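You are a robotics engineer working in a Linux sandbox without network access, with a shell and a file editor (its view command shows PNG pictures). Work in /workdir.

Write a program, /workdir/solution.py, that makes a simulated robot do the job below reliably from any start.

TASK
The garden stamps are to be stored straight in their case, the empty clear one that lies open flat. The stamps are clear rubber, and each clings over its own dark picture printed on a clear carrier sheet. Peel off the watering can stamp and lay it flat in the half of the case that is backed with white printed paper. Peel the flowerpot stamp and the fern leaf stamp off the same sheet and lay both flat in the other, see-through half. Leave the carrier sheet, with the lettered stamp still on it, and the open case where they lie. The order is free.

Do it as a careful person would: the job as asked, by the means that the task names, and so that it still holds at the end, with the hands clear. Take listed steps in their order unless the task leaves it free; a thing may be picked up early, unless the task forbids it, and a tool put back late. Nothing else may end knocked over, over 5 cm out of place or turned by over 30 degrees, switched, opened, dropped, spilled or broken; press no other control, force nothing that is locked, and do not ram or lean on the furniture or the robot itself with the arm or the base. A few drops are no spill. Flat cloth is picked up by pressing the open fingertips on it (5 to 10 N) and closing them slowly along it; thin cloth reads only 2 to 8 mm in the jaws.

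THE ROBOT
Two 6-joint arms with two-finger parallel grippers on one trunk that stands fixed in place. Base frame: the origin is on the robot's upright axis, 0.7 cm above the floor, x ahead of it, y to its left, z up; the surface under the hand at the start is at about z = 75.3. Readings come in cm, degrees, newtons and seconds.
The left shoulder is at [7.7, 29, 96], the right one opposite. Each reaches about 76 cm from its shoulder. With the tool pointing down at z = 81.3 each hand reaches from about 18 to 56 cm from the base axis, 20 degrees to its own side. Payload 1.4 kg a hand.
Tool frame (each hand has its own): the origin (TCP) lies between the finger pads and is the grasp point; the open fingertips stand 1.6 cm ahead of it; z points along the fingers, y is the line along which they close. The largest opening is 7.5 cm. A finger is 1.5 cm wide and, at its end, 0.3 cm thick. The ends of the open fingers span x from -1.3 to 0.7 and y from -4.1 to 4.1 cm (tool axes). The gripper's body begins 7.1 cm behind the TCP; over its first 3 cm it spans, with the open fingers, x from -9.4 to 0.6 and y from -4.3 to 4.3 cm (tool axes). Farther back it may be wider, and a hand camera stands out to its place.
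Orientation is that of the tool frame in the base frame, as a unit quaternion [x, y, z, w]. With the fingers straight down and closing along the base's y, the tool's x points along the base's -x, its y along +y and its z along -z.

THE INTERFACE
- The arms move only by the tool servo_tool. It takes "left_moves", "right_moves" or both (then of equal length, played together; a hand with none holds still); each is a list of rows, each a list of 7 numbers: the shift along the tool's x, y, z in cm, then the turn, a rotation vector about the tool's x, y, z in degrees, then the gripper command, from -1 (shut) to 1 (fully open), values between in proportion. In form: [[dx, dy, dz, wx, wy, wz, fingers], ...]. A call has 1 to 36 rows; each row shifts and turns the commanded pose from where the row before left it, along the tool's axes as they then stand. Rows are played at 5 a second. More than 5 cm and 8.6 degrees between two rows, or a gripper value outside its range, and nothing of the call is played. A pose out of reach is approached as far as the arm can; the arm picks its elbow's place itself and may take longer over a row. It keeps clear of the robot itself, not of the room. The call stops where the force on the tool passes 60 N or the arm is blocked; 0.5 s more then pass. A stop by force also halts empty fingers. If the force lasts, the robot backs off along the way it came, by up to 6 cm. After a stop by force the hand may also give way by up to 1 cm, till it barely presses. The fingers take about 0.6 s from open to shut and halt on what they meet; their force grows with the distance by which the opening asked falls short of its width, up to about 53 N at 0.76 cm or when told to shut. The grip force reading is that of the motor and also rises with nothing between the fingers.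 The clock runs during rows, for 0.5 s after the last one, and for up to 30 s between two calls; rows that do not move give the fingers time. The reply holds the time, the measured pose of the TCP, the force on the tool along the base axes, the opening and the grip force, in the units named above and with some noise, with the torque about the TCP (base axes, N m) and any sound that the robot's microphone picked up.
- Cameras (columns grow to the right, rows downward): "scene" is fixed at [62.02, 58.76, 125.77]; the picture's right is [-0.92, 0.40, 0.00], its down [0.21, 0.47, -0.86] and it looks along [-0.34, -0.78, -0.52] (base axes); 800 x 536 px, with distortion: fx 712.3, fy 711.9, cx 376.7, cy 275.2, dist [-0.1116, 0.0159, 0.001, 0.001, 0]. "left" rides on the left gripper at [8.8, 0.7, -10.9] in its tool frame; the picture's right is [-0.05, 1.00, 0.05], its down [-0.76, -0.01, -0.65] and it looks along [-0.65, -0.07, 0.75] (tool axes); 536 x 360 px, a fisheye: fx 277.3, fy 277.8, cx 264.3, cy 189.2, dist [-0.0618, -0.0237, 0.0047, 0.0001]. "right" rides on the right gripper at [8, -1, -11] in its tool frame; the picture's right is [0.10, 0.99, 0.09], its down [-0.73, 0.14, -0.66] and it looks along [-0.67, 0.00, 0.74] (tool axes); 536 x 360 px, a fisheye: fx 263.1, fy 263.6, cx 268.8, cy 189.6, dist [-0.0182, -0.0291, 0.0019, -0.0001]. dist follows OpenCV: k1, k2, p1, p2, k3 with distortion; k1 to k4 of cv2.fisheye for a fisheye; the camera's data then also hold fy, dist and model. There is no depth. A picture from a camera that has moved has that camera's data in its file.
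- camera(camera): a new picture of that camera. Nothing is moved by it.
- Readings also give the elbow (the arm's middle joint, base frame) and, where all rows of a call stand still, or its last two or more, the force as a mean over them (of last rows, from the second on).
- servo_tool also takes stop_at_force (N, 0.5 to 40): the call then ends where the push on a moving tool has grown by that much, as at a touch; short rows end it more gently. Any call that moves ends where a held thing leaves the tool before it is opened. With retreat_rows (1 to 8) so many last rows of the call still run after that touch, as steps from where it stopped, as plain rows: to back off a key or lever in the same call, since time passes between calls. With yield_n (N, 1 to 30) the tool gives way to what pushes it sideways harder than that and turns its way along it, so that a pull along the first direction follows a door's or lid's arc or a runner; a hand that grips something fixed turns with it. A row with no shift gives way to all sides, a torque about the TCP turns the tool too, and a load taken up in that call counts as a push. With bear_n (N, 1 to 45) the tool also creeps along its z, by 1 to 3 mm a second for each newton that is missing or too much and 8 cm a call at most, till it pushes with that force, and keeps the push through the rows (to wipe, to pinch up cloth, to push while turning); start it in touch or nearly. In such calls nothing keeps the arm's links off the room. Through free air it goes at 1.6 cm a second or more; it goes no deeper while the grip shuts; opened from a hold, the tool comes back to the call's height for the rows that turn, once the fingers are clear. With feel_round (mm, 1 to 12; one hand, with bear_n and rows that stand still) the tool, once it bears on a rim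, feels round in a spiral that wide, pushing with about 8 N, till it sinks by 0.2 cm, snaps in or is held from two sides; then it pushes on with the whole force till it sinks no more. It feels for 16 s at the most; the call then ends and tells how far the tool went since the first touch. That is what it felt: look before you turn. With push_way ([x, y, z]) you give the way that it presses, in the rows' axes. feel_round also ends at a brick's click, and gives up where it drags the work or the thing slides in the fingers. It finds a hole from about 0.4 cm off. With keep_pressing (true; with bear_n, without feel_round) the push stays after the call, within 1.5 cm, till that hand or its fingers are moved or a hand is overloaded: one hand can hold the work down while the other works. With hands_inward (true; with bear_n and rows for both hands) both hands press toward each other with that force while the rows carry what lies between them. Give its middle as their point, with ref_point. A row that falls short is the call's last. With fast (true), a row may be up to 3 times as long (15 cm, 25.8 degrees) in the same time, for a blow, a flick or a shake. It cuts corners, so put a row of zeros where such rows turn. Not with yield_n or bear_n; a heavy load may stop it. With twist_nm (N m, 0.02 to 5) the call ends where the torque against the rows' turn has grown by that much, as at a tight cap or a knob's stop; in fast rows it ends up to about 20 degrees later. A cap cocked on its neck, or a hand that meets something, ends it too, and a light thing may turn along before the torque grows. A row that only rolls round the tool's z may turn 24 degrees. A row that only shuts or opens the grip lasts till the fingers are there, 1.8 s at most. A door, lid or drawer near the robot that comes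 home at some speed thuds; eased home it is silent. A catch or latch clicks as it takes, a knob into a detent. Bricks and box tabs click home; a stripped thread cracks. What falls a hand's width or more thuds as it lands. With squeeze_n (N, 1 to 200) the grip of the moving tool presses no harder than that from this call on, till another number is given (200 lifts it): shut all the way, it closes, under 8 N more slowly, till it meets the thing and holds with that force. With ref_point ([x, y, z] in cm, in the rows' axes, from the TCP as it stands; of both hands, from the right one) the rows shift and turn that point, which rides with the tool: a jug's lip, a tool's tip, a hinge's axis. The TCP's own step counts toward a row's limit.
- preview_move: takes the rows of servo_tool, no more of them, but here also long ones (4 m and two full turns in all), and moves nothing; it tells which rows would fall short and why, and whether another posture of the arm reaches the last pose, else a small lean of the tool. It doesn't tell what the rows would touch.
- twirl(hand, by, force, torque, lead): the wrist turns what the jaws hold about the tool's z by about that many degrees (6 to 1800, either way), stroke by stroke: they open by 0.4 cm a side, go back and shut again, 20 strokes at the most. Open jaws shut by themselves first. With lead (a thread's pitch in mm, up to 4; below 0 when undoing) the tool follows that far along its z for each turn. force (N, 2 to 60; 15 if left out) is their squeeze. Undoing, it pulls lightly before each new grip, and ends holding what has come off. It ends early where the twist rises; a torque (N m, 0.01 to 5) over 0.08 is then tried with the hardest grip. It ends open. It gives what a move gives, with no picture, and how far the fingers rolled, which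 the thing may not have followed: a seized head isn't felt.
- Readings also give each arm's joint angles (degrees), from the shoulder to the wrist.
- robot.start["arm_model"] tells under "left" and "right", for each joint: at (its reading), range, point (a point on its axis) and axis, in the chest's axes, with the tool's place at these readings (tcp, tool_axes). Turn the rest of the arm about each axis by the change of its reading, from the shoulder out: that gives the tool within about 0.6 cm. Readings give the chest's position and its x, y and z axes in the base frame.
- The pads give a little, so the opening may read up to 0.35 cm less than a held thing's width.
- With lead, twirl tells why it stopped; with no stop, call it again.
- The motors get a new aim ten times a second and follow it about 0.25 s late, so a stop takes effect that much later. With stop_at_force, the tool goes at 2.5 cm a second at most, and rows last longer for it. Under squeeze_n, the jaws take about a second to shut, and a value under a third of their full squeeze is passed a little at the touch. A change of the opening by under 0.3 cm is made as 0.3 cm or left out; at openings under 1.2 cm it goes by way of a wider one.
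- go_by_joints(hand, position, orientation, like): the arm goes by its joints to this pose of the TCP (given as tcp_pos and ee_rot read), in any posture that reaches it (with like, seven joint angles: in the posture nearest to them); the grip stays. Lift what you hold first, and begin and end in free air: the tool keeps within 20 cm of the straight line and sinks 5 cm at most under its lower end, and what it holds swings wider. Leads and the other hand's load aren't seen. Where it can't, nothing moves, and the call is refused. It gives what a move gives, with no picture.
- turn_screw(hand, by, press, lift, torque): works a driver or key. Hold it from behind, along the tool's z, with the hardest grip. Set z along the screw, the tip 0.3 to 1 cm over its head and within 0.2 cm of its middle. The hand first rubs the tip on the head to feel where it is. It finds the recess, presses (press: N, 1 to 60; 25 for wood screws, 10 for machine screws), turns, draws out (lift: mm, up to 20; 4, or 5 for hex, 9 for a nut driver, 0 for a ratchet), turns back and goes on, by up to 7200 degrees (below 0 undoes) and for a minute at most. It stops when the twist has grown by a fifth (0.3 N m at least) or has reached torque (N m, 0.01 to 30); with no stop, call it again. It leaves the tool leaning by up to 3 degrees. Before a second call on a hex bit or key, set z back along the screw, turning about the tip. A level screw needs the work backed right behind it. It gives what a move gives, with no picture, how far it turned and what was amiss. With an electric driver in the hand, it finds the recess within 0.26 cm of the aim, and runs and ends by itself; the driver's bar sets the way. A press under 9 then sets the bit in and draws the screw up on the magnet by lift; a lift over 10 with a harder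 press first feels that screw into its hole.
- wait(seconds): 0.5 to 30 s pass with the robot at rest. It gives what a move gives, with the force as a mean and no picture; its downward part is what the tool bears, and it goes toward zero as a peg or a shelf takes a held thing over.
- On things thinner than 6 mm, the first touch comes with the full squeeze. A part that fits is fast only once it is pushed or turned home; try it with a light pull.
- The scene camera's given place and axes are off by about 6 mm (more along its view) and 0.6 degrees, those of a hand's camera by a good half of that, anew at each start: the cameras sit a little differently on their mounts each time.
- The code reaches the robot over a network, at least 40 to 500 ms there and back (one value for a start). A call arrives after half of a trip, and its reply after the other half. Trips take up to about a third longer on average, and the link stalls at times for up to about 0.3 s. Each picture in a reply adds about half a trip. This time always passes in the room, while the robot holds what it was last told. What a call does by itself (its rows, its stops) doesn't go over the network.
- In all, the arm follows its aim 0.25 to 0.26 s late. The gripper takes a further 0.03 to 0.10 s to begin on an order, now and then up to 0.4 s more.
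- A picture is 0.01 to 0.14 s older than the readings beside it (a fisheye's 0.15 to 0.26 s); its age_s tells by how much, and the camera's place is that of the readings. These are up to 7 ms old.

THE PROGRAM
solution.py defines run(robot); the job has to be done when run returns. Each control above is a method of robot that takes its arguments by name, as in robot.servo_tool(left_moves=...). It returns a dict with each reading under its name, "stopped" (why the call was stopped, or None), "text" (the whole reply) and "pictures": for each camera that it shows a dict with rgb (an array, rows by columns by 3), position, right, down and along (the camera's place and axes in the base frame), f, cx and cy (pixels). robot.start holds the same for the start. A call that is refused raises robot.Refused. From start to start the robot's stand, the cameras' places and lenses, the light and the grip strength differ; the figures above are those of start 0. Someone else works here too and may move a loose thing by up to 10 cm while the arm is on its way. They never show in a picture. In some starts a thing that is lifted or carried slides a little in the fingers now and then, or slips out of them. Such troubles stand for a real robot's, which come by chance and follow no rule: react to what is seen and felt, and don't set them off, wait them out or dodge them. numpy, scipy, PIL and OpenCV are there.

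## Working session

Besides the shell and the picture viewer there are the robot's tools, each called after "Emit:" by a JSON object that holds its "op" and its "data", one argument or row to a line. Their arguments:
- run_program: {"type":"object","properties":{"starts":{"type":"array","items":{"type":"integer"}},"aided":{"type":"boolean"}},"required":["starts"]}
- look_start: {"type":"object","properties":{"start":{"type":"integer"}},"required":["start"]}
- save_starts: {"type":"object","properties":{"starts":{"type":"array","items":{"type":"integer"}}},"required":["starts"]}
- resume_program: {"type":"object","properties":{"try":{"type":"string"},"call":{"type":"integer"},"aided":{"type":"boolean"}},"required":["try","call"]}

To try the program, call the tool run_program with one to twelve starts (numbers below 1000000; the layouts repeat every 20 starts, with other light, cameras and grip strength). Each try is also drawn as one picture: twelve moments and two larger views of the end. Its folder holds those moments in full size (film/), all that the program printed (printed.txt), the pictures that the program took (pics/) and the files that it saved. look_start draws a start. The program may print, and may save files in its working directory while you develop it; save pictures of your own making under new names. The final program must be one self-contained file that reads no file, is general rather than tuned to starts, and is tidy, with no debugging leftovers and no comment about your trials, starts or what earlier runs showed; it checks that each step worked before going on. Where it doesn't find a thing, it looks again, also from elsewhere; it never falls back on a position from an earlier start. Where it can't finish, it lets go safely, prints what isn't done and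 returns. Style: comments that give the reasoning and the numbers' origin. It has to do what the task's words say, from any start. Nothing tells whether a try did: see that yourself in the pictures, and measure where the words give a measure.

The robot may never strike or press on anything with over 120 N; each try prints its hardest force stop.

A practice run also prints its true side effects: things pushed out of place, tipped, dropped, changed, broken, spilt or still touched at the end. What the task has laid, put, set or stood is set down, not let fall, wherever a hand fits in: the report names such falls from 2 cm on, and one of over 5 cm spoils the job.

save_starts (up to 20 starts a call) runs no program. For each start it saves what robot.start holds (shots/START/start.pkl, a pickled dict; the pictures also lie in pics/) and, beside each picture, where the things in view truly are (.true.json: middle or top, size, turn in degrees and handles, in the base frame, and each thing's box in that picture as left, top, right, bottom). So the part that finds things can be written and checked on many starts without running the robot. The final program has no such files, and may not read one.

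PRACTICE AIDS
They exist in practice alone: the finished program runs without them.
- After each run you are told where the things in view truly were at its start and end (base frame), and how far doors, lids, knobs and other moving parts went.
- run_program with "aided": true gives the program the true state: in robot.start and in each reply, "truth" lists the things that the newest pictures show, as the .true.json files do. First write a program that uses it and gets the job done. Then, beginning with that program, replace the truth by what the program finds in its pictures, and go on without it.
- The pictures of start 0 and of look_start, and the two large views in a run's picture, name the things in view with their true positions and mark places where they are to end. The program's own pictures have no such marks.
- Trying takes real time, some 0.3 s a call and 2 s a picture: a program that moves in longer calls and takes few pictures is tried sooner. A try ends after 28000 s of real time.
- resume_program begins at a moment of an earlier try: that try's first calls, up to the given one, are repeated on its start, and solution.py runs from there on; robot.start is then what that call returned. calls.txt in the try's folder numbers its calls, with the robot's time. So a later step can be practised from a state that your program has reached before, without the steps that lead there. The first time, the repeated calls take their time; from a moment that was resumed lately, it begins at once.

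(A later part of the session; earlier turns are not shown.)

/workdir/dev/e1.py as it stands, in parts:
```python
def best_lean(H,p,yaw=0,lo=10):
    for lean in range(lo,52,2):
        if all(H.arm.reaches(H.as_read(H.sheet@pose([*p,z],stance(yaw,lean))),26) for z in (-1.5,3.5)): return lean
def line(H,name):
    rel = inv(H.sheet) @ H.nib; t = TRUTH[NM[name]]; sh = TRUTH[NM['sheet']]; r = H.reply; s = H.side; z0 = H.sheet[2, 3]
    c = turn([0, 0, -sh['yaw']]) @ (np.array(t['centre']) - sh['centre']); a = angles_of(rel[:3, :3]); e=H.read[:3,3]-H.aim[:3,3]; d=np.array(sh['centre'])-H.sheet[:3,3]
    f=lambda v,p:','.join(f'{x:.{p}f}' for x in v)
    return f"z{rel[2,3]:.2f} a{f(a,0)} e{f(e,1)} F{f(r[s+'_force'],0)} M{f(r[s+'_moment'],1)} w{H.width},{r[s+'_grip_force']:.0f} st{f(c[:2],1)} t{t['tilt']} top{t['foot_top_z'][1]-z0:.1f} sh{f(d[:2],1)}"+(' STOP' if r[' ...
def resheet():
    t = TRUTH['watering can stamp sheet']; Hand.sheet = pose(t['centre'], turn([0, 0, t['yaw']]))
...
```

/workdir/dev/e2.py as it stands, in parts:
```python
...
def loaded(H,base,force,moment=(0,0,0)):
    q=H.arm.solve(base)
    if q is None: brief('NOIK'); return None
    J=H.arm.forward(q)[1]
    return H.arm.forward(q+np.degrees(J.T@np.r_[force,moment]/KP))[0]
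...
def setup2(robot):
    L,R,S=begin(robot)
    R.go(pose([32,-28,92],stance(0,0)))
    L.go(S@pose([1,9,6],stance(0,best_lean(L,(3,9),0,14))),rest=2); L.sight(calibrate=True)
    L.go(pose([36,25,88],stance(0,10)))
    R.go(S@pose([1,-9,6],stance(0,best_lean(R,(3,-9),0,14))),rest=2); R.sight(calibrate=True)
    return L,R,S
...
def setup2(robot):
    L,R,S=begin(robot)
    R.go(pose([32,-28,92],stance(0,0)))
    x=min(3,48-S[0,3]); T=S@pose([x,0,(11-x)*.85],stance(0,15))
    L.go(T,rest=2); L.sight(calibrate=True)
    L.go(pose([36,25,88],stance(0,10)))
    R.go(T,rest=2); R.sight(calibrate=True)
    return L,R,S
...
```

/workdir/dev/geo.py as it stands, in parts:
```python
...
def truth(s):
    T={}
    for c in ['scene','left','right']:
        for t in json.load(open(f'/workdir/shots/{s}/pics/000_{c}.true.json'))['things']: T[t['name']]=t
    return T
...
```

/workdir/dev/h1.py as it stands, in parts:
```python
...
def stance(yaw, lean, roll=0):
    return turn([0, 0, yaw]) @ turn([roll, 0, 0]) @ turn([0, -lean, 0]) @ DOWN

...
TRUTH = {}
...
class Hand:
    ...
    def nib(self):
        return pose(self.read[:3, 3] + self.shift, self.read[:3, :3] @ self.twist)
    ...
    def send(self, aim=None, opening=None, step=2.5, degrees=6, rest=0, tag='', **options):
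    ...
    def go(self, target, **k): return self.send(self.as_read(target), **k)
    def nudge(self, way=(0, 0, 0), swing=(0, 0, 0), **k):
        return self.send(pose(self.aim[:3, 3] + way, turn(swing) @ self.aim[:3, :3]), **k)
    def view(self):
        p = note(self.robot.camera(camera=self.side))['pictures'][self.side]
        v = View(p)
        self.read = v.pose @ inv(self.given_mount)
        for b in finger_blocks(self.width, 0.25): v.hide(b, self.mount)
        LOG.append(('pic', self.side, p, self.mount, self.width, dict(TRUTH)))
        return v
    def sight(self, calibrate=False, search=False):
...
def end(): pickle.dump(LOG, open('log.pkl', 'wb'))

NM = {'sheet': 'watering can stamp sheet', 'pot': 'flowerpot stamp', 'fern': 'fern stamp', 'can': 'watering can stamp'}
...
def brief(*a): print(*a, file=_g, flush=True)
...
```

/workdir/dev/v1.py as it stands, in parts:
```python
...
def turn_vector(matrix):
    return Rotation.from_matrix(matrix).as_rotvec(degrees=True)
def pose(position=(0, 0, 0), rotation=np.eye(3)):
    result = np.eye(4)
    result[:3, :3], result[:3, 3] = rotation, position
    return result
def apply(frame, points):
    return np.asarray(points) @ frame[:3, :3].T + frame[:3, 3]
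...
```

```bash
cd /workdir && cat dev/e1.py dev/e2.py dev/geo.py; tail -30 solution.py
```

```text
def best_lean(H,p,yaw=0,lo=10):
    for lean in range(lo,52,2):
        if all(H.arm.reaches(H.as_read(H.sheet@pose([*p,z],stance(yaw,lean))),26) for z in (-1.5,3.5)): return lean
def line(H,name):
    rel = inv(H.sheet) @ H.nib; t = TRUTH[NM[name]]; sh = TRUTH[NM['sheet']]; r = H.reply; s = H.side; z0 = H.sheet[2, 3]
    c = turn([0, 0, -sh['yaw']]) @ (np.array(t['centre']) - sh['centre']); a = angles_of(rel[:3, :3]); e=H.read[:3,3]-H.aim[:3,3]; d=np.array(sh['centre'])-H.sheet[:3,3]
    f=lambda v,p:','.join(f'{x:.{p}f}' for x in v)
    return f"z{rel[2,3]:.2f} a{f(a,0)} e{f(e,1)} F{f(r[s+'_force'],0)} M{f(r[s+'_moment'],1)} w{H.width},{r[s+'_grip_force']:.0f} st{f(c[:2],1)} t{t['tilt']} top{t['foot_top_z'][1]-z0:.1f} sh{f(d[:2],1)}"+(' STOP' if r['stopped'] else '')
def resheet():
    t = TRUTH['watering can stamp sheet']; Hand.sheet = pose(t['centre'], turn([0, 0, t['yaw']]))
def tri(H,O,name,x,y,lean,w,sq,press,steps,label,gap=1.4,hp=4):
    resheet(); brief('==',name,label,'lean',lean,'sq',sq)
    T=H.sheet@pose([x,y,0],stance(0,lean))
    if O: O.nudge([0,0,min(0,O.read[2,3]-O.aim[2,3]-hp)],step=.4)
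    H.go(pose([0,0,3])@T,opening=min(7.5,w+gap),rest=2); H.sight()
    H.land(T,press)
    H.send(opening=min(w,w+gap)-.8,rest=6,squeeze_n=sq); out=[line(H,name)]
    for way,sw in steps:
        if H.width<min(w,w+gap)-.5: break
        H.nudge(way,sw,step=.15,degrees=1); out.append(line(H,name))
    H.view()
    for l in out[-2:]: brief(len(out),l)
    ok=TRUTH[NM[name]]['foot_top_z'][1]-H.sheet[2,3]>1
    if ok:
        H.nudge([0,0,4],step=.4); ok=TRUTH[NM[name]]['foot_top_z'][0]-H.sheet[2,3]>.5; brief('LIFTED' if ok else 'lost',line(H,name))
        H.go(pose(apply(H.sheet,[-18+x,1.3*y,1.5]),stance(0,10)))
        H.send(opening=7.5,rest=3); H.nudge([0,0,3]); return True
    H.send(opening=min(7.5,w+1.4),rest=2); H.go(pose([0,0,3])@T)
KP=np.array([80,80,80,10,10,10.])*100
def loaded(H,base,force,moment=(0,0,0)):
    q=H.arm.solve(base)
    if q is None: brief('NOIK'); return None
    J=H.arm.forward(q)[1]
    return H.arm.forward(q+np.degrees(J.T@np.r_[force,moment]/KP))[0]
def land2(H,T):
    for _ in range(14):
        e = T[:3, 3] - H.nib[:3, 3]; w = turn_vector(T[:3, :3] @ H.nib[:3, :3].T)
        if e[2] > -0.35 or H.read[2, 3] - H.aim[2, 3] > 2.2: break
        H.nudge([0.8 * e[0], 0.8 * e[1], -np.clip(-e[2] / 2.5, 0.3, 1.2)], 0.5 * w, step=0.5, tag='down')
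    H.send(loaded(H,pose([0,0,min(0,e[2])])@H.read,(0,0,-8)),step=.3)
def setup2(robot):
    L,R,S=begin(robot)
    R.go(pose([32,-28,92],stance(0,0)))
    L.go(S@pose([1,9,6],stance(0,best_lean(L,(3,9),0,14))),rest=2); L.sight(calibrate=True)
    L.go(pose([36,25,88],stance(0,10)))
    R.go(S@pose([1,-9,6],stance(0,best_lean(R,(3,-9),0,14))),rest=2); R.sight(calibrate=True)
    return L,R,S
def tri2(H,name,x,y,lean,w,phases,again=True):
    resheet(); T=H.sheet@pose([x,y,0],stance(0,lean))
    H.go(pose([0,0,3.5])@T,opening=min(7.5,w+1.4),rest=2); H.sight(search=True)
    land2(H,T); base=H.read.copy()
    H.send(opening=w-.8,rest=6,squeeze_n=200); out=['close '+line(H,name)]; tops=''
    for lab,steps in phases:
        for i,(f,up,sw) in enumerate(steps):
            if H.width<w-.5: break
            a=loaded(H,pose(base[:3,3]+[0,0,up],turn(sw)@base[:3,:3]),f)
            if a is None: continue
            H.send(a,step=.4,degrees=2); out.append(f'{lab}{i} '+line(H,name)); tops+=(lab if i==0 else '')+out[-1].split('top')[1][2]
    brief('==',name,'x',x,'lean',lean,tops)
    for l in out[-2:]: brief(l)
    H.view()
    ok=TRUTH[NM[name]]['foot_top_z'][1]-TRUTH[NM[name]]['foot_top_z'][0]>.9
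    H.send(pose([0,0,.3])@base,opening=min(7.5,w+1.4),rest=2); H.go(pose([0,0,3])@T)
    return ok
def land2(H,T,press=6):
    for attempt in range(3):
        stall=0; n=0
        while stall<1.1 and n<25:
            e = T[:3, 3] - H.nib[:3, 3]; w = turn_vector(T[:3, :3] @ H.nib[:3, :3].T); z=H.read[2,3]; n+=1
            g=.6 if e[2]<-.35 else 0; d=.6 if e[2]<-1.5 else .4
            H.nudge([g * e[0], g * e[1], -d], g*.7 * w, step=0.12, degrees=.5, tag='down')
            stall=stall+d if z-H.read[2,3]<.3*d and e[2]>-.6 else 0
            if e[2]>-.15 and stall>.3: break
        e = T[:3, 3] - H.nib[:3, 3]
        if abs(e[0])<.25 and abs(e[1])<.4 or attempt==2: break
        H.nudge([e[0],e[1],4],step=.3)
    H.send(loaded(H,H.read,(0,0,-press)),step=.3)
    brief('land',(H.nib[:3,3]-T[:3,3])[:2])
def tri3(H,name,lab,x,y,yaw,lean,roll,w,op,sq,press,n=6,dest=None):
    resheet(); T=H.sheet@pose([x,y,0],stance(yaw,lean,roll))
    H.go(pose([0,0,3.5])@T,opening=op,rest=2); H.sight(search=True)
    land2(H,T,press); base=H.read.copy(); ax=base[:3,1]
    H.send(opening=w-.8,rest=6,squeeze_n=sq); out=['close '+line(H,name)]; tops=f'w{H.width} '
    for i in range(n):
        if H.width<w-.6: break
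        H.send(loaded(H,pose(base[:3,3],turn(-ax*7*(1-i%2))@base[:3,:3]),(0,0,-press)),step=.4,degrees=1.5); out.append(f'{i} '+line(H,name)); tops+=out[-1].split('top')[1][2]
    brief('==',name,lab,tops,out[-1]); H.view()
    t=TRUTH[NM[name]]; ok=t['foot_top_z'][1]-t['foot_top_z'][0]>.9
    if ok:
        H.send(pose([0,0,4])@H.read,step=.4); brief('LIFT',line(H,name)); H.view()
        H.go(pose(apply(H.sheet,[-18+x,1.3*y,1.5]),stance(0,10))); brief('CARRY',line(H,name)[-45:])
        H.send(opening=7.5,rest=3); H.nudge([0,0,3]); return True
    H.send(pose([0,0,.3])@base,opening=op,rest=2); H.go(pose([0,0,3])@T)
def setup2(robot):
    L,R,S=begin(robot)
    R.go(pose([32,-28,92],stance(0,0)))
    x=min(3,48-S[0,3]); T=S@pose([x,0,(11-x)*.85],stance(0,15))
    L.go(T,rest=2); L.sight(calibrate=True)
    L.go(pose([36,25,88],stance(0,10)))
    R.go(T,rest=2); R.sight(calibrate=True)
    return L,R,S
def tri4(H,name,lab,x,y,yaw,lean,w,sq,press,mode,n=6):
    resheet(); T=H.sheet@pose([x,y,0],stance(yaw,lean)); op=w+1.3
    H.go(pose([0,0,3.5])@T,opening=op,rest=2,squeeze_n=200); H.sight(search=True)
    land2(H,T,press); base=H.read.copy(); ax=base[:3,1]; o=w+.5; G=lambda:H.reply[H.side+'_grip_force']; tops=''
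    while o>w-.6:
        o-=.32; H.send(opening=o,rest=1); tops+=f'{H.width}/{G():.0f} '
        if H.width-o>.12: break
    w=H.width; out=[line(H,name)]
    if H.width-o>.12:
        H.send(opening=w-.8,rest=3,squeeze_n=sq); tops+=f'> {H.width}/{G():.0f} '; out.append(line(H,name))
        for i in range(n):
            if H.width<w-.5: break
            if mode=='rock': H.send(loaded(H,pose(base[:3,3],turn(-ax*7*(1-i%2))@base[:3,:3]),(0,0,-press)),step=.4,degrees=1.5)
            elif H.read[2,3]-base[2,3]>1.2: break
            elif mode=='slow': H.send(loaded(H,H.read,(0,0,1+.7*i)),step=.3 if i else .6)
            elif mode=='quick': H.send(loaded(H,H.read,(0,0,6*i)),step=4.5 if i else .6,degrees=8)
            out.append(f'{i} '+line(H,name)); tops+=out[-1].split('top')[1][2]
    brief('==',name,lab,tops,out[-1]); H.view()
    t=TRUTH[NM[name]]; ok=t['foot_top_z'][1]-t['foot_top_z'][0]>.9
    if ok:
        H.send(pose([0,0,4])@H.read,step=.4); H.view()
        H.go(pose(apply(H.sheet,[-18+x,1.3*y,1.5]),stance(0,10))); brief('CARRY',line(H,name)[-45:])
        H.send(opening=7.5,rest=3); H.nudge([0,0,3]); return True
    H.send(pose([0,0,.3])@base,opening=op,rest=2); H.go(pose([0,0,3])@T)
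import pickle,json,numpy as np,cv2
from scipy.spatial.transform import Rotation as Rot
np.set_printoptions(precision=2,suppress=True,linewidth=200)
def rv(v): return Rot.from_rotvec(v,degrees=True).as_matrix()
def vr(R): return Rot.from_matrix(R).as_rotvec(degrees=True)
def campose(p):
    R=np.array([p['right'],p['down'],p['along']]).T
    u,_,v=np.linalg.svd(R); return u@v,np.array(p['position'],float)
def projc(p,X):
    x,y,z=X[...,0],X[...,1],X[...,2]; k=p['dist']
    if p['model']=='fisheye':
        r=np.hypot(x,y)+1e-12; t=np.arctan2(r,z); t2=t*t
        s=t*(1+t2*(k[0]+t2*(k[1]+t2*(k[2]+t2*k[3]))))/r; u,v=x*s,y*s
        bad=t>1.25
    else:
        z=np.maximum(z,1e-6);x,y=x/z,y/z; r2=x*x+y*y; s=1+r2*(k[0]+r2*(k[1]+r2*k[4]))
        u=x*s+2*k[2]*x*y+k[3]*(r2+2*x*x); v=y*s+k[2]*(r2+2*y*y)+2*k[3]*x*y
        bad=r2>1.5
    o=np.stack([u*p['f']+p['cx'],v*p['fy']+p['cy']],-1); o[bad]=-1000
    return o
def proj(p,X,pose=None):
    R,t=pose or campose(p); return projc(p,(X-t)@R)
def grid(x0,x1,y0,y1,res,z=0):
    # rows = x, cols = y
    xs=np.arange(x0,x1+1e-6,res);ys=np.arange(y0,y1+1e-6,res)
    X,Y=np.meshgrid(xs,ys,indexing='ij'); return np.stack([X,Y,X*0+z],-1)
def warp(p,G,pose=None,img=None,interp=cv2.INTER_LINEAR):
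    uv=proj(p,G,pose).astype(np.float32)
    return cv2.remap(p['rgb'] if img is None else img,uv[...,0],uv[...,1],interp)
def truth(s):
    T={}
    for c in ['scene','left','right']:
        for t in json.load(open(f'/workdir/shots/{s}/pics/000_{c}.true.json'))['things']: T[t['name']]=t
    return T
def start(s): return pickle.load(open(f'/workdir/shots/{s}/start.pkl','rb'))
def loadpic(f):
    p=json.load(open(f[:-4]+'.json')); p['rgb']=cv2.imread(f)[...,::-1].copy(); return p
SH='watering can stamp sheet'
    resheet(); T=H.sheet@pose([x,y,0],stance(yaw,lean)); op=w+1.3
    H.go(pose([0,0,3.5])@T,opening=op,rest=2,squeeze_n=200); H.sight(search=True)
    land2(H,T,press); base=H.read.copy(); ax=base[:3,1]; o=w+.5; G=lambda:H.reply[H.side+'_grip_force']; tops=''
    while o>w-.6:
        o-=.32; H.send(opening=o,rest=1); tops+=f'{H.width}/{G():.0f} '
        if H.width-o>.12: break
    w=H.width; out=[line(H,name)]
    if H.width-o>.12:
        H.send(opening=w-.8,rest=3,squeeze_n=sq); tops+=f'> {H.width}/{G():.0f} '; out.append(line(H,name))
        for i in range(n):
            if H.width<w-.5: break
            if mode=='rock': H.send(loaded(H,pose(base[:3,3],turn(-ax*7*(1-i%2))@base[:3,:3]),(0,0,-press)),step=.4,degrees=1.5)
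            elif H.read[2,3]-base[2,3]>1.2: break
            elif mode=='slow': H.send(loaded(H,H.read,(0,0,1+.7*i)),step=.3 if i else .6)
            elif mode=='quick': H.send(loaded(H,H.read,(0,0,6*i)),step=4.5 if i else .6,degrees=8)
            out.append(f'{i} '+line(H,name)); tops+=out[-1].split('top')[1][2]
    brief('==',name,lab,tops,out[-1]); H.view()
    t=TRUTH[NM[name]]; ok=t['foot_top_z'][1]-t['foot_top_z'][0]>.9
    if ok:
        H.send(pose([0,0,4])@H.read,step=.4); H.view()
        H.go(pose(apply(H.sheet,[-18+x,1.3*y,1.5]),stance(0,10))); brief('CARRY',line(H,name)[-45:])
        H.send(opening=7.5,rest=3); H.nudge([0,0,3]); return True
    H.send(pose([0,0,.3])@base,opening=op,rest=2); H.go(pose([0,0,3])@T)
def run(robot):
    L,R,S=setup2(robot); k={56:0,44:1}.get(int(S[0,3]),2); brief('k',k)
    F={'a':('diag',1.95,-4.43,18,38,4.5,20,11,'rock'),'b':('mixed',1.7,-4.7,9,38,4.9,20,11,'rock'),'g':('quick',2.08,-4.4,0,38,5.45,200,11,'quick',2),
       'h':('slow',2.08,-4.4,0,38,5.45,200,11,'slow',8),'i':('slow12',2.08,-4.4,0,38,5.45,12,8,'slow',8)}
    for c in ['abhgi','bahig','hgiba'][k]:
        if tri4(R,'fern',*F[c]): break
    end()
```

View /workdir/start0/pics/000_scene.png

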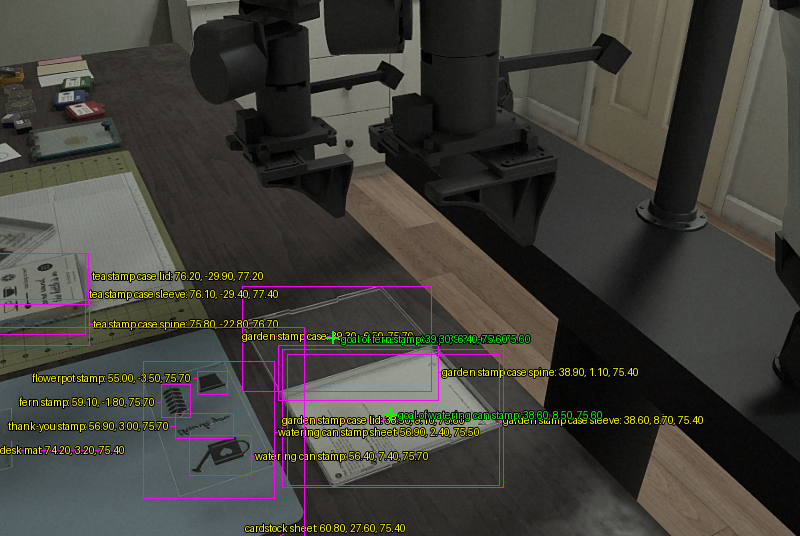

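```bash
cd /workdir && for s in 0 7 8; do cat runs/015_start$s/brief.txt; done; python3 -c "
import sys; sys.path.insert(0,'dev')
from geo import *
for k,v in truth(0).items(): print(k,{a:b for a,b in v.items() if a not in ('name','box')})
"; ls runs/015_start0 runs/015_start0/pics | head -60
```

```text
k 0
land [-1.34 -1.79]
== fern diag 4.83/9 > 4.83/16 4 0 z0.71 a22,50,1 e0.0,0.0,0.0 F-2,0,1 M0.1,-0.1,0.1 w4.03,0 st2.1,-4.4 t0 top0.4 sh-2.0,-1.4 STOP
land [-0.02 -0.04]
== fern mixed 5.38/14 > 5.13/16 333333 5 z-0.47 a10,38,-0 e5.9,3.1,6.7 F0,0,12 M0.3,-0.0,0.4 w5.08,17 st2.0,-4.4 t0 top0.3 sh0.2,0.1
land [-0.03 -0.13]
== fern slow 5.87/13 > 5.5/26 35 1 z0.57 a-1,37,0 e0.0,0.0,0.0 F-0,-0,-0 M0.0,0.0,-0.0 w4.99,0 st2.1,-3.9 t3 top1.5 sh0.1,-0.3 STOP
CARRY .1 w4.99,1 st-15.6,-6.0 t26 top2.7 sh0.1,-0.3
k 2
land [-0.15 -0.05]
== fern slow 5.65/4 5.51/17 > 5.45/57 33344569 7 z0.72 a-0,39,0 e-2.4,-0.8,-3.0 F-3,-2,-5 M-0.0,0.2,-0.0 w5.45,57 st2.1,-4.4 t1 top0.9 sh0.5,0.2
land [-0.18  0.01]
== fern quick 5.74/5 5.51/17 > 5.45/58 35 1 z0.41 a-0,39,0 e-2.3,-0.8,-2.9 F-0,-1,-5 M0.0,0.2,0.0 w5.45,58 st2.1,-4.3 t0 top0.5 sh0.3,0.1
land [-0.04  0.11]
== fern slow12 5.71/3 5.51/18 > 5.51/12 33334464 7 z2.82 a-0,45,2 e0.0,0.0,0.0 F-0,-0,-0 M0.0,-0.0,0.0 w4.78,1 st4.1,-3.7 t4 top4.4 sh0.7,0.3 STOP
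CARRY ,0.0 w4.7,1 st-15.8,-6.1 t30 top3.1 sh0.7,0.3
k 1
land [-0.43  0.05]
== fern mixed 5.07/0 4.77/0 4.47/0 4.1/2  z0.01 a10,37,-0 e-0.3,-0.1,-0.2 F-0,0,1 M0.0,0.0,-0.0 w4.1,2 st2.0,-4.4 t0 top0.3 sh0.1,0.0
land [-0.4   0.04]
== fern diag 4.84/8 > 4.79/15 434343 5 z-0.50 a20,38,1 e5.2,4.0,5.5 F-2,-2,12 M0.2,0.0,0.4 w4.76,16 st2.0,-4.4 t0 top0.3 sh0.0,0.0
land [-0.52  0.16]
== fern slow 5.75/5 > 5.47/41 3333333 6 z1.45 a-1,41,3 e0.0,0.0,0.0 F0,1,0 M-0.0,0.0,0.0 w4.98,0 st2.1,-4.4 t0 top0.3 sh0.5,0.4 STOP
land [-0.34 -0.02]
== fern slow12 5.68/6 5.52/15 > 5.52/15 3333 3 z0.85 a-0,39,1 e0.0,0.0,0.0 F0,-0,0 M-0.1,0.1,-0.0 w4.91,0 st2.1,-4.4 t0 top0.3 sh0.0,0.0 STOP
land [-0.45  0.01]
== fern quick 5.66/2 5.52/15 > 5.46/52 36 1 z1.85 a-1,41,3 e0.0,0.0,0.0 F1,-1,0 M-0.0,0.0,0.0 w4.79,0 st2.0,-4.4 t1 top0.6 sh0.5,0.3 STOP
watering can stamp {'centre': [56.4, 7.4, 75.7], 'size': [6.3, 3.6, 0.3], 'yaw': 3.0, 'tilt': 0, 'foot_top_z': [75.6, 75.8]}
garden stamp case cover tray {'top': [38.6, 8.5, 75.6], 'size': [12.4, 18.2], 'yaw': -87.0}
flowerpot stamp {'centre': [55.0, -3.5, 75.7], 'size': [3.1, 3.0, 0.3], 'yaw': 3.0, 'tilt': 0, 'foot_top_z': [75.6, 75.8]}
garden stamp case base tray {'top': [39.3, -6.4, 75.6], 'size': [12.4, 18.2], 'yaw': -87.0}
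fern stamp {'centre': [59.1, -1.8, 75.7], 'size': [2.2, 5.6, 0.3], 'yaw': 3.0, 'tilt': 0, 'foot_top_z': [75.6, 75.8]}
garden stamp case {'centre': [39.3, -6.5, 75.7], 'size': [13.2, 19.0, 0.7], 'yaw': -87.0, 'tilt': 0, 'foot_top_z': [75.3, 76.1]}
garden stamp case spine {'centre': [38.9, 1.1, 75.4], 'moves': 'turns', 'axis': [-1.0, -0.04, 0.0], 'pivot': [39.0, 0.4, 75.3], 'now': 90.0, 'shut_open': [0.0, 90.0]}
garden stamp case lid {'centre': [38.6, 9.1, 75.6], 'handles': [[38.3, 15.3, 75.5]], 'moves': 'turns', 'axis': [-1.0, -0.04, 0.0], 'pivot': [38.9, 1.9, 75.3], 'now': 90.0, 'shut_open': [0.0, 90.0]}
garden stamp case sleeve {'centre': [38.6, 8.7, 75.4], 'handles': [[47.9, 9.0, 75.4]], 'moves': 'turns', 'axis': [-0.04, 1.0, 0.0], 'pivot': [29.3, 8.2, 75.3], 'now': -0.0, 'shut_open': [0.0, 5.0]}
watering can stamp sheet {'centre': [56.9, 2.4, 75.5], 'size': [9.2, 17.6, 0.0], 'yaw': 3.0, 'tilt': 0, 'foot_top_z': [75.5, 75.6]}
thank-you stamp {'centre': [56.9, 3.0, 75.7], 'size': [5.8, 1.8, 0.3], 'yaw': 3.0, 'tilt': 0, 'foot_top_z': [75.6, 75.8]}
cardstock sheet {'centre': [60.8, 27.6, 75.4], 'corners': [[69.9, 33.9, 75.4], [51.8, 34.1, 75.4], [51.7, 21.4, 75.4], [69.8, 21.2, 75.4]], 'top_z': 75.4, 'own_corners': [[51.8, 34.1, 75.4], [51.7, 21.4, 75.4], [69.8, 21.2, 75.4], [69.9, 33.9, 75.4]], 'lies_open': 1.0}
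tea stamp case spine {'centre': [75.8, -22.8, 76.7], 'moves': 'turns', 'axis': [-1.0, -0.04, 0.0], 'pivot': [75.8, -22.6, 75.9], 'now': -0.0, 'shut_open': [0.0, 90.0]}
desk mat {'centre': [74.2, 3.2, 75.4], 'size': [32.0, 45.0, 0.2], 'yaw': -87.0, 'tilt': 0, 'foot_top_z': [75.3, 75.5]}
tea stamp case sleeve {'centre': [76.1, -29.4, 77.4], 'handles': [[85.4, -29.0, 77.4]], 'moves': 'turns', 'axis': [0.04, -1.0, 0.0], 'pivot': [66.9, -29.8, 77.4], 'now': -0.0, 'shut_open': [0.0, 5.0]}
tea stamp case lid {'centre': [76.2, -29.9, 77.2], 'handles': [[76.4, -36.0, 77.2]], 'moves': 'turns', 'axis': [-1.0, -0.04, 0.0], 'pivot': [75.8, -22.6, 77.4], 'now': -0.0, 'shut_open': [0.0, 90.0]}
runs/015_start0:
brief.txt
calls.txt
film
film.png
log.pkl
pics
printed.txt
say.txt
solution.py

runs/015_start0/pics:
000_left.json
000_left.png
000_right.json
000_right.png
000_scene.json
000_scene.png
003_left.json
003_left.png
007_right.json
007_right.png
010_right.json
010_right.png
042_right.json
042_right.png
046_right.json
046_right.png
070_right.json
070_right.png
075_right.json
075_right.png
093_right.json
093_right.png
095_right.json
095_right.png
```

```bash
cd /workdir
cat > dev/e3.py <<'E'
def land3(H,T,press,tol=.15,tries=4):
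    for attempt in range(tries):
        stall=0; n=0
        while stall<1.1 and n<25:
            e = T[:3, 3] - H.nib[:3, 3]; w = turn_vector(T[:3, :3] @ H.nib[:3, :3].T); z=H.read[2,3]; n+=1
            g=.6 if e[2]<-.35 else 0; d=.6 if e[2]<-1.5 else .4
            H.nudge([g * e[0], g * e[1], -d], g*.7 * w, step=0.12, degrees=.5, tag='down')
            stall=stall+d if z-H.read[2,3]<.3*d and e[2]>-.6 else 0
            if e[2]>-.15 and stall>.3: break
        e = T[:3, 3] - H.nib[:3, 3]
        if abs(e[0])<tol and abs(e[1])<max(tol,.3) or attempt==tries-1: break
        H.nudge([e[0],e[1],4],step=.3)
    H.send(loaded(H,H.read,(0,0,-press)),step=.3)
    brief('land',attempt,-e,(H.nib[:3,3]-T[:3,3]))
def tri5(H,name,lab,x,y,yaw,lean,w,sq,press,pulls,step,under=.8):
    resheet(); T=H.sheet@pose([x,y,0],stance(yaw,lean)); op=w+1.2
    H.go(pose([0,0,3.5])@T,opening=op,rest=2,squeeze_n=200); H.sight(search=True)
    land3(H,T,press); base=H.read.copy(); o=w+.5; G=lambda:H.reply[H.side+'_grip_force']; tops=''
    while o>w-.6:
        o-=.32; H.send(opening=o,rest=1); tops+=f'{H.width}/{G():.0f} '
        if H.width-o>.12: break
    w=H.width; out=[line(H,name)]
    if H.width-o>.12:
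        H.send(opening=w-under,rest=2,squeeze_n=sq); tops+=f'> {H.width}/{G():.0f} '; out.append(line(H,name))
        for i,f in enumerate(pulls):
            if H.width<w-.5 or H.read[2,3]-base[2,3]>1.5: break
            H.send(loaded(H,base,(0,0,f)),step=step,degrees=8)
            out.append(f'{f}N '+line(H,name)); tops+=out[-1].split('top')[1][2]
    brief('==',name,lab,tops); [brief('  ',l) for l in out[-2:]]; H.view()
    t=TRUTH[NM[name]]; ok=t['foot_top_z'][1]-H.sheet[2,3]>.9
    if ok:
        H.send(pose([0,0,4])@H.read,step=.4); H.view()
        H.go(pose(apply(H.sheet,[-18+x,-8,1.5]),stance(0,10))); brief('CARRY',line(H,name)[-45:]); H.view()
        H.send(opening=7.5,rest=3); H.nudge([0,0,3]); return True
    H.send(pose([0,0,.3])@H.read,opening=op,rest=2); H.go(pose([0,0,3])@T)
E
cat dev/v1.py dev/h1.py dev/e1.py dev/e2.py dev/e3.py > solution.py; cat >> solution.py <<'E'
def run(robot):
    L,R,S=setup2(robot); k=0 if S[0,3]<47 else 1 if S[0,3]<55 else 2; brief('k',k)
    R.go(S@pose([-6,-8,8],stance(0,25)))
    T=S@pose([-3.4,8,0],stance(0,best_lean(L,(-3.4,8),0,10)))
    L.go(pose([0,0,4])@T,opening=0,rest=2,squeeze_n=10); L.sight(search=True); land3(L,T,9,.6,2)
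    lean=max(38,best_lean(R,(2.05,-4.4)) or 46)
    P={'slow':(12,6,[0,3,4.5,6,7.5,9,11,13],.5),'mid':(25,6,[1,7,12],1.0),'quick':(40,6,[1,12],4.)}
    order=[['slow','mid','quick'],['mid','quick','slow'],['quick','slow','mid']][k]
    for c in order:
        if tri5(R,'fern',c,2.05,-4.4,0,lean,5.45,*P[c]): break
    for c in order:
        if tri5(R,'pot',c,-2.3,-5.8,0,30,3.0,*P[c]): break
    end()
E
```

```text
(no output)
```

Emit:
{"op": "run_program", "data": {
  "starts": [8,7,9],
  "aided": true
}}

```text
start 8: the program ran to its end; ended at 556 s after 232 calls; force stops 0; side effects: none; picture: runs/016_start8/film.png
truly, at the start (base frame, cm): watering can stamp middle [44.1, 6.1, 75.8], turned 1.0 degrees; garden stamp case cover tray top [26.4, 7.8, 75.8], turned -89.0 degrees; flowerpot stamp middle [42.4, -4.7, 75.8], turned 1.0 degrees; garden stamp case base tray top [26.6, -7.1, 75.8], turned -89.0 degrees; fern stamp middle [46.6, -3.3, 75.8], turned 1.0 degrees; garden stamp case lid middle [26.4, 8.4, 75.7], turned to 90.0 degrees (shut 0.0, open 90.0); garden stamp case sleeve middle [26.4, 7.9, 75.5], turned to -0.0 degrees (shut 0.0, open 5.0); garden stamp case middle [26.6, -7.3, 75.8], turned -89.0 degrees; garden stamp case spine middle [26.5, 0.4, 75.6], turned to 90.0 degrees (shut 0.0, open 90.0); thank-you stamp middle [44.5, 1.7, 75.8], turned 1.0 degrees; watering can stamp sheet middle [44.5, 1.1, 75.7], turned 1.0 degrees; tea stamp case spine middle [62.6, -24.7, 76.8], turned to -0.0 degrees (shut 0.0, open 90.0); tea stamp case sleeve middle [62.7, -31.4, 77.5], turned to -0.0 degrees (shut 0.0, open 5.0); tea stamp case lid middle [62.7, -31.8, 77.3], turned to -0.0 degrees (shut 0.0, open 90.0);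 cardstock sheet middle [49.1, 26.2, 75.5], its own corners [[40.3, 32.9, 75.5], [39.8, 20.2, 75.5], [57.9, 19.5, 75.5], [58.4, 32.1, 75.5]], 100% lying open; tea stamp case middle [62.7, -31.5, 76.4], turned -89.0 degrees
truly, at the end (base frame, cm): watering can stamp middle [44.5, 6.3, 75.9], turned 1.0 degrees; garden stamp case cover tray top [26.4, 7.8, 75.8], turned -89.0 degrees; flowerpot stamp middle [42.7, -4.5, 75.9], turned 1.0 degrees; garden stamp case base tray top [26.6, -7.1, 75.8], turned -89.0 degrees; fern stamp middle [47.0, -3.0, 75.9], turned 1.0 degrees; thank-you stamp middle [44.9, 1.9, 75.9], turned 1.0 degrees; watering can stamp sheet middle [44.9, 1.3, 75.7], turned 1.0 degrees; garden stamp case lid middle [26.4, 8.4, 75.7], turned to 90.0 degrees (shut 0.0, open 90.0); garden stamp case sleeve middle [26.4, 7.9, 75.5], turned to -0.0 degrees (shut 0.0, open 5.0); garden stamp case middle [26.6, -7.3, 75.8], turned -89.0 degrees; garden stamp case spine middle [26.5, 0.4, 75.6], turned to 90.0 degrees (shut 0.0, open 90.0); cardstock sheet middle [49.1, 26.2, 75.5], its own corners [[40.3, 32.9, 75.5], [39.8, 20.2, 75.5], [57.9, 19.5, 75.5], [58.4, 32.1, 75.5]], 100% lying open; desk mat middle [62.2, 1.6, 75.6], turned -89.0 degrees; moth stamp middle [67.6, -4.7, 75.8], turned -91.0 degrees; tea stamp case spine middle [62.6, -24.7, 76.8], turned to -0.0 degrees (shut 0.0, open 90.0); best-wishes stamp middle [72.3, -4.8, 75.8], turned -91.0 degrees
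truly, parts that move: garden stamp case lid turns from 0 (shut) to 90 (open) degrees: 90 at the start, 90 to 90 on the way, 90 at the end; garden stamp case sleeve turns from 0 (shut) to 5 (open) degrees: -0 at the start, -0 to -0 on the way, -0 at the end; garden stamp case spine turns from 0 (shut) to 90 (open) degrees: 90 at the start, 90 to 90 on the way, 90 at the end; tea stamp case spine turns from 0 (shut) to 90 (open) degrees: -0 at the start, -0 to -0 on the way, -0 at the end; tea stamp case sleeve turns from 0 (shut) to 5 (open) degrees: -0 at the start, -0 to -0 on the way, -0 at the end; tea stamp case lid turns from 0 (shut) to 90 (open) degrees: -0 at the start, -0 to -0 on the way, -0 at the end

start 7: the program ran to its end; ended at 140 s after 84 calls; force stops 0; side effects: desk mat was pushed out of place; picture: runs/016_start7/film.png
truly, at the start (base frame, cm): watering can stamp middle [50.1, -3.1, 77.3], turned 0.0 degrees; garden stamp case cover tray top [32.4, -1.3, 77.2], turned -90.0 degrees; flowerpot stamp middle [48.3, -13.9, 77.3], turned 0.0 degrees; garden stamp case base tray top [32.5, -16.2, 77.2], turned -90.0 degrees; fern stamp middle [52.5, -12.5, 77.3], turned 0.0 degrees; garden stamp case lid middle [32.4, -0.7, 77.2], turned to 90.0 degrees (shut 0.0, open 90.0); garden stamp case sleeve middle [32.4, -1.2, 77.0], turned to -0.0 degrees (shut 0.0, open 5.0); garden stamp case spine middle [32.5, -8.7, 77.1], turned to 90.0 degrees (shut 0.0, open 90.0); garden stamp case middle [32.5, -16.3, 77.3], turned -90.0 degrees; thank-you stamp middle [50.5, -7.5, 77.3], turned 0.0 degrees; watering can stamp sheet middle [50.5, -8.1, 77.2], turned 0.0 degrees; cardstock sheet middle [55.3, 16.9, 77.0],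 its own corners [[46.6, 23.7, 77.0], [46.0, 11.0, 77.0], [64.1, 10.2, 77.0], [64.7, 22.8, 77.0]], 100% lying open; cardstock sheet middle [55.7, 32.4, 77.0], its own corners [[46.4, 38.4, 77.0], [46.9, 25.7, 77.0], [65.0, 26.5, 77.0], [64.5, 39.1, 77.0]], 100% lying open
truly, at the end (base frame, cm): watering can stamp middle [47.6, -4.3, 77.9], turned -11.0 degrees; garden stamp case cover tray top [30.8, -2.0, 77.2], turned -86.0 degrees; flowerpot stamp middle [43.8, -14.7, 78.0], turned -11.0 degrees; garden stamp case base tray top [31.9, -16.8, 77.2], turned -86.0 degrees; fern stamp middle [33.2, -16.3, 77.4], turned 5.0 degrees; garden stamp case middle [31.9, -17.0, 77.3], turned -86.0 degrees; garden stamp case spine middle [31.4, -9.4, 77.1], turned to 90.0 degrees (shut 0.0, open 90.0); garden stamp case lid middle [30.8, -1.4, 77.2], turned to 90.0 degrees (shut 0.0, open 90.0); garden stamp case sleeve middle [30.8, -1.8, 77.0], turned to -0.0 degrees (shut 0.0, open 5.0); thank-you stamp middle [47.0, -8.8, 78.0], turned -11.0 degrees; watering can stamp sheet middle [46.9, -9.4, 77.8], turned -11.0 degrees; cardstock sheet middle [55.3, 16.9, 77.0], its own corners [[46.6, 23.7, 77.0], [46.0, 11.0, 77.0], [64.1, 10.2, 77.0], [64.7, 22.8, 77.0]], 100% lying open; desk mat middle [63.8, -12.7, 77.5], turned -101.0 degrees; cardstock sheet middle [55.7, 32.4, 77.0], its own corners [[46.4, 38.4, 77.0], [46.9, 25.7, 77.0], [65.0, 26.5, 77.0], [64.5, 39.1, 77.0]], 100% lying open; daisy stamp sheet middle [72.7, -21.3, 77.5], turned -103.0 degrees; tea stamp case spine middle [68.4, -34.0, 78.3], turned to -0.0 degrees (shut 0.0, open 90.0)
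truly, parts that move: garden stamp case lid turns from 0 (shut) to 90 (open) degrees: 90 at the start, 90 to 90 on the way, 90 at the end; garden stamp case sleeve turns from 0 (shut) to 5 (open) degrees: -0 at the start, -0 to -0 on the way, -0 at the end; garden stamp case spine turns from 0 (shut) to 90 (open) degrees: 90 at the start, 90 to 90 on the way, 90 at the end; tea stamp case spine turns from 0 (shut) to 90 (open) degrees: -0 at the start, -0 to -0 on the way, -0 at the end; tea stamp case sleeve turns from 0 (shut) to 5 (open) degrees: -0 at the start, -0 to -0 on the way, -0 at the end; tea stamp case lid turns from 0 (shut) to 90 (open) degrees: -0 at the start, -0 to -0 on the way, -0 at the end

start 9: the program ran to its end; ended at 276 s after 130 calls; force stops 0; side effects: sheet garden is still touched; picture: runs/016_start9/film.png
truly, at the start (base frame, cm): watering can stamp middle [58.7, 12.7, 75.6], turned 4.0 degrees; garden stamp case cover tray top [40.9, 13.4, 75.5], turned -86.0 degrees; flowerpot stamp middle [57.6, 1.8, 75.6], turned 4.0 degrees; garden stamp case base tray top [42.0, -1.5, 75.5], turned -86.0 degrees; fern stamp middle [61.7, 3.5, 75.6], turned 4.0 degrees; garden stamp case middle [42.0, -1.6, 75.6], turned -86.0 degrees; garden stamp case lid middle [40.9, 14.0, 75.5], turned to 90.0 degrees (shut 0.0, open 90.0); garden stamp case sleeve middle [40.9, 13.5, 75.3], turned to -0.0 degrees (shut 0.0, open 5.0); garden stamp case spine middle [41.4, 6.0, 75.3], turned to 90.0 degrees (shut 0.0, open 90.0); watering can stamp sheet middle [59.4, 7.8, 75.4], turned 4.0 degrees; thank-you stamp middle [59.3, 8.4, 75.6], turned 4.0 degrees
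truly, at the end (base frame, cm): watering can stamp middle [57.8, 11.7, 75.6], turned 2.0 degrees; garden stamp case cover tray top [41.5, 11.7, 75.5], turned -99.0 degrees; flowerpot stamp middle [56.4, 0.8, 75.6], turned 2.0 degrees; garden stamp case base tray top [39.3, -3.0, 75.5], turned -99.0 degrees; fern stamp middle [60.6, 2.4, 75.6], turned 2.0 degrees; thank-you stamp middle [58.3, 7.3, 75.6], turned 2.0 degrees; watering can stamp sheet middle [58.3, 6.7, 75.4], turned 2.0 degrees; garden stamp case middle [39.2, -3.2, 75.6], turned -99.0 degrees; garden stamp case lid middle [41.6, 12.3, 75.5], turned to 90.0 degrees (shut 0.0, open 90.0); garden stamp case sleeve middle [41.5, 11.8, 75.3], turned to -0.0 degrees (shut 0.0, open 5.0); garden stamp case spine middle [40.4, 4.4, 75.3], turned to 90.0 degrees (shut 0.0, open 90.0); cardstock sheet middle [62.5, 33.1, 75.2], its own corners [[53.4, 39.2, 75.2], [53.6, 26.5, 75.2], [71.7, 26.9, 75.2], [71.5, 39.6, 75.2]], 100% lying open; desk mat middle [75.6, 7.4, 75.3], turned -88.0 degrees; tea stamp case spine middle [76.8, -18.9, 76.6], turned to -0.0 degrees (shut 0.0, open 90.0); moth stamp middle [81.3, 1.4, 75.6], turned -90.0 degrees; tea stamp case sleeve middle [77.6, -25.6, 77.3], turned to -0.0 degrees (shut 0.0, open 5.0)
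truly, parts that move: garden stamp case lid turns from 0 (shut) to 90 (open) degrees: 90 at the start, 90 to 90 on the way, 90 at the end; garden stamp case sleeve turns from 0 (shut) to 5 (open) degrees: -0 at the start, -0 to -0 on the way, -0 at the end; garden stamp case spine turns from 0 (shut) to 90 (open) degrees: 90 at the start, 90 to 90 on the way, 90 at the end; tea stamp case spine turns from 0 (shut) to 90 (open) degrees: -0 at the start, -0 to -0 on the way, -0 at the end; tea stamp case sleeve turns from 0 (shut) to 5 (open) degrees: -0 at the start, -0 to -0 on the way, -0 at the end; tea stamp case lid turns from 0 (shut) to 90 (open) degrees: -0 at the start, -0 to -0 on the way, -0 at the end
```

```bash
cd /workdir && cat runs/016_start{8,7,9}/brief.txt
```

```text
k 0
land 0 [ 0.04 -0.04  0.09] [0.03 0.03 0.03]
land 3 [0.57 0.39 0.15] [ -9.73 -17.95  24.89]
== fern slow 5.6/0 5.31/0 5.0/0 4.7/0 
   z24.90 a11,3,0 e-7.6,-16.4,27.9 F-4,-1,-3 M0.1,-0.3,-0.0 w4.7,0 st2.0,-4.3 t0 top0.3 sh0.0,0.0
land 0 [0.   0.15 0.08] [-9.85 -4.98  0.63]
== fern mid 5.6/0 5.31/0 5.0/0 4.7/0 
   z0.64 a2,24,-5 e-7.2,-3.3,3.6 F3,2,-2 M-0.0,-0.0,0.0 w4.7,0 st2.0,-4.3 t0 top0.3 sh0.0,0.0
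land 3 [-1.05  0.    0.03] [-6.86 -9.73 26.53]
== fern quick 5.6/0 5.31/0 5.0/0 4.7/0 
   z26.57 a6,12,-2 e-3.3,-8.1,29.3 F-3,-2,-3 M0.2,-0.4,0.1 w4.7,0 st2.0,-4.3 t0 top0.3 sh0.1,0.0
land 0 [0.06 0.12 0.09] [-0.83 -0.17 -0.04]
== pot slow 3.25/4 3.02/10 > 3.02/10 43
   0N z0.36 a-0,33,3 e-0.0,0.2,0.4 F7,4,-4 M0.1,-0.1,0.1 w3.04,10 st-2.2,-5.9 t0 top0.4 sh-0.1,0.0
   3N z0.45 a-1,31,2 e0.0,0.0,0.0 F-0,0,1 M0.0,-0.1,-0.0 w2.25,0 st-2.3,-5.9 t0 top0.3 sh-0.1,0.0 STOP
land 0 [-0.13 -0.19 -0.11] [-0.23 -0.17 -0.2 ]
== pot mid 3.16/1 3.02/8 > 3.0/26 337
   7N z0.20 a-0,30,0 e-2.2,-1.6,-2.6 F-2,-1,-6 M0.0,0.1,-0.0 w3.0,26 st-2.2,-5.8 t0 top0.3 sh0.1,0.0
   12N z0.63 a-0,31,0 e-3.6,-2.8,-4.6 F1,-0,-6 M-0.1,0.1,0.0 w3.0,25 st-2.2,-5.9 t1 top0.7 sh0.2,0.1
land 1 [-0.04 -0.04 -0.12] [-0.26  0.09 -0.19]
== pot quick 3.21/0 3.01/16 > 2.98/36 37
   1N z0.00 a0,30,0 e-0.3,-0.2,-0.2 F-1,-1,-1 M0.0,-0.0,0.0 w2.97,36 st-2.2,-5.8 t0 top0.3 sh0.0,-0.1
   12N z0.71 a0,31,0 e-3.7,-2.8,-4.6 F-2,-3,-7 M0.0,0.2,0.2 w2.98,36 st-2.3,-5.8 t1 top0.7 sh0.2,0.0
k 1
land 0 [ 0.13 -0.12  0.33] [-4.73  2.66  0.1 ]
land 0 [0.08 0.06 0.04] [-0.01  0.05 -0.05]
== fern mid 5.68/5 5.51/15 > 5.51/23 328
   7N z1.02 a-0,41,1 e-2.1,-0.9,-2.7 F7,3,-6 M-0.0,0.2,-0.0 w5.48,22 st2.0,-4.4 t1 top1.2 sh0.9,0.4
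   12N z4.22 a-0,47,4 e0.0,0.0,0.0 F0,0,0 M0.0,0.0,0.1 w4.76,0 st4.5,-3.5 t6 top5.8 sh0.9,0.4 STOP
CARRY 0.1 w4.76,0 st-16.0,-8.3 t32 top2.9 sh0.9,0.4
land 1 [ 0.01 -0.02 -0.03] [-0.02 -0.05 -0.1 ]
== pot mid 3.19/2 3.02/12 > 2.99/23 367
   7N z0.40 a-0,31,0 e-2.1,-0.7,-2.3 F-1,-0,-4 M0.0,0.2,0.0 w2.99,23 st-2.2,-5.8 t0 top0.6 sh0.4,0.0
   12N z2.44 a-0,35,2 e-2.1,-0.8,-2.5 F-0,0,-5 M-0.0,0.1,0.0 w2.99,24 st-2.2,-5.8 t3 top2.7 sh2.2,0.5
CARRY 2.29,0 st-2.0,-5.8 t1 top1.0 sh-3.7,-2.0 STOP
k 2
land 0 [ 0.11 -0.08  0.08] [ 0.06 -0.04 -0.07]
land 0 [-0.07  0.03 -0.12] [-3.68 -5.76 -0.45]
== fern quick 5.59/0 5.33/1 5.03/1 4.66/2 
   z-0.48 a1,45,3 e-0.6,-4.0,4.3 F0,3,8 M0.0,-0.1,0.0 w4.66,2 st2.0,-4.4 t0 top0.3 sh-0.3,-0.3
land 0 [ 0.04 -0.03 -0.16] [-3.43 -7.54 -0.69]
== fern slow 5.62/0 5.33/1 5.0/2 4.7/2 
   z-0.73 a-1,45,0 e-0.3,-6.0,4.0 F1,2,8 M-0.1,-0.2,0.0 w4.7,2 st2.1,-4.4 t0 top0.3 sh0.0,0.0
land 0 [ 0.02  0.   -0.17] [-3.31 -5.77 -0.49]
== fern mid 5.59/1 5.29/0 5.0/0 4.66/0 
   z-0.51 a0,45,3 e-0.3,-4.2,4.2 F2,4,7 M-0.1,-0.2,0.0 w4.66,0 st2.1,-4.4 t0 top0.3 sh-0.2,-0.1
land 0 [-0.03  0.08 -0.58] [-3.17 -4.78 -0.86]
== pot quick 3.11/0 2.77/0 2.44/0 2.11/0 
   z-1.03 a0,31,4 e-0.7,-4.3,2.9 F2,3,5 M-0.0,-0.1,0.0 w2.11,0 st-2.2,-5.9 t0 top0.4 sh0.0,0.1
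land 0 [ 0.05  0.15 -0.52] [-3.   -4.66 -0.84]
== pot slow 3.15/0 2.81/0 2.48/0 2.15/0 
   z-0.95 a0,31,4 e-0.6,-4.3,2.9 F5,4,4 M-0.0,-0.1,0.0 w2.15,0 st-2.2,-5.9 t0 top0.4 sh0.0,0.0
land 0 [ 0.13  0.14 -0.6 ] [-3.08 -4.78 -0.87]
== pot mid 3.18/0 2.85/0 2.52/0 2.18/0 
   z-1.03 a0,31,4 e-0.8,-4.3,2.9 F4,4,5 M0.0,-0.1,0.0 w2.18,0 st-2.1,-5.8 t0 top0.4 sh-0.1,0.0
```

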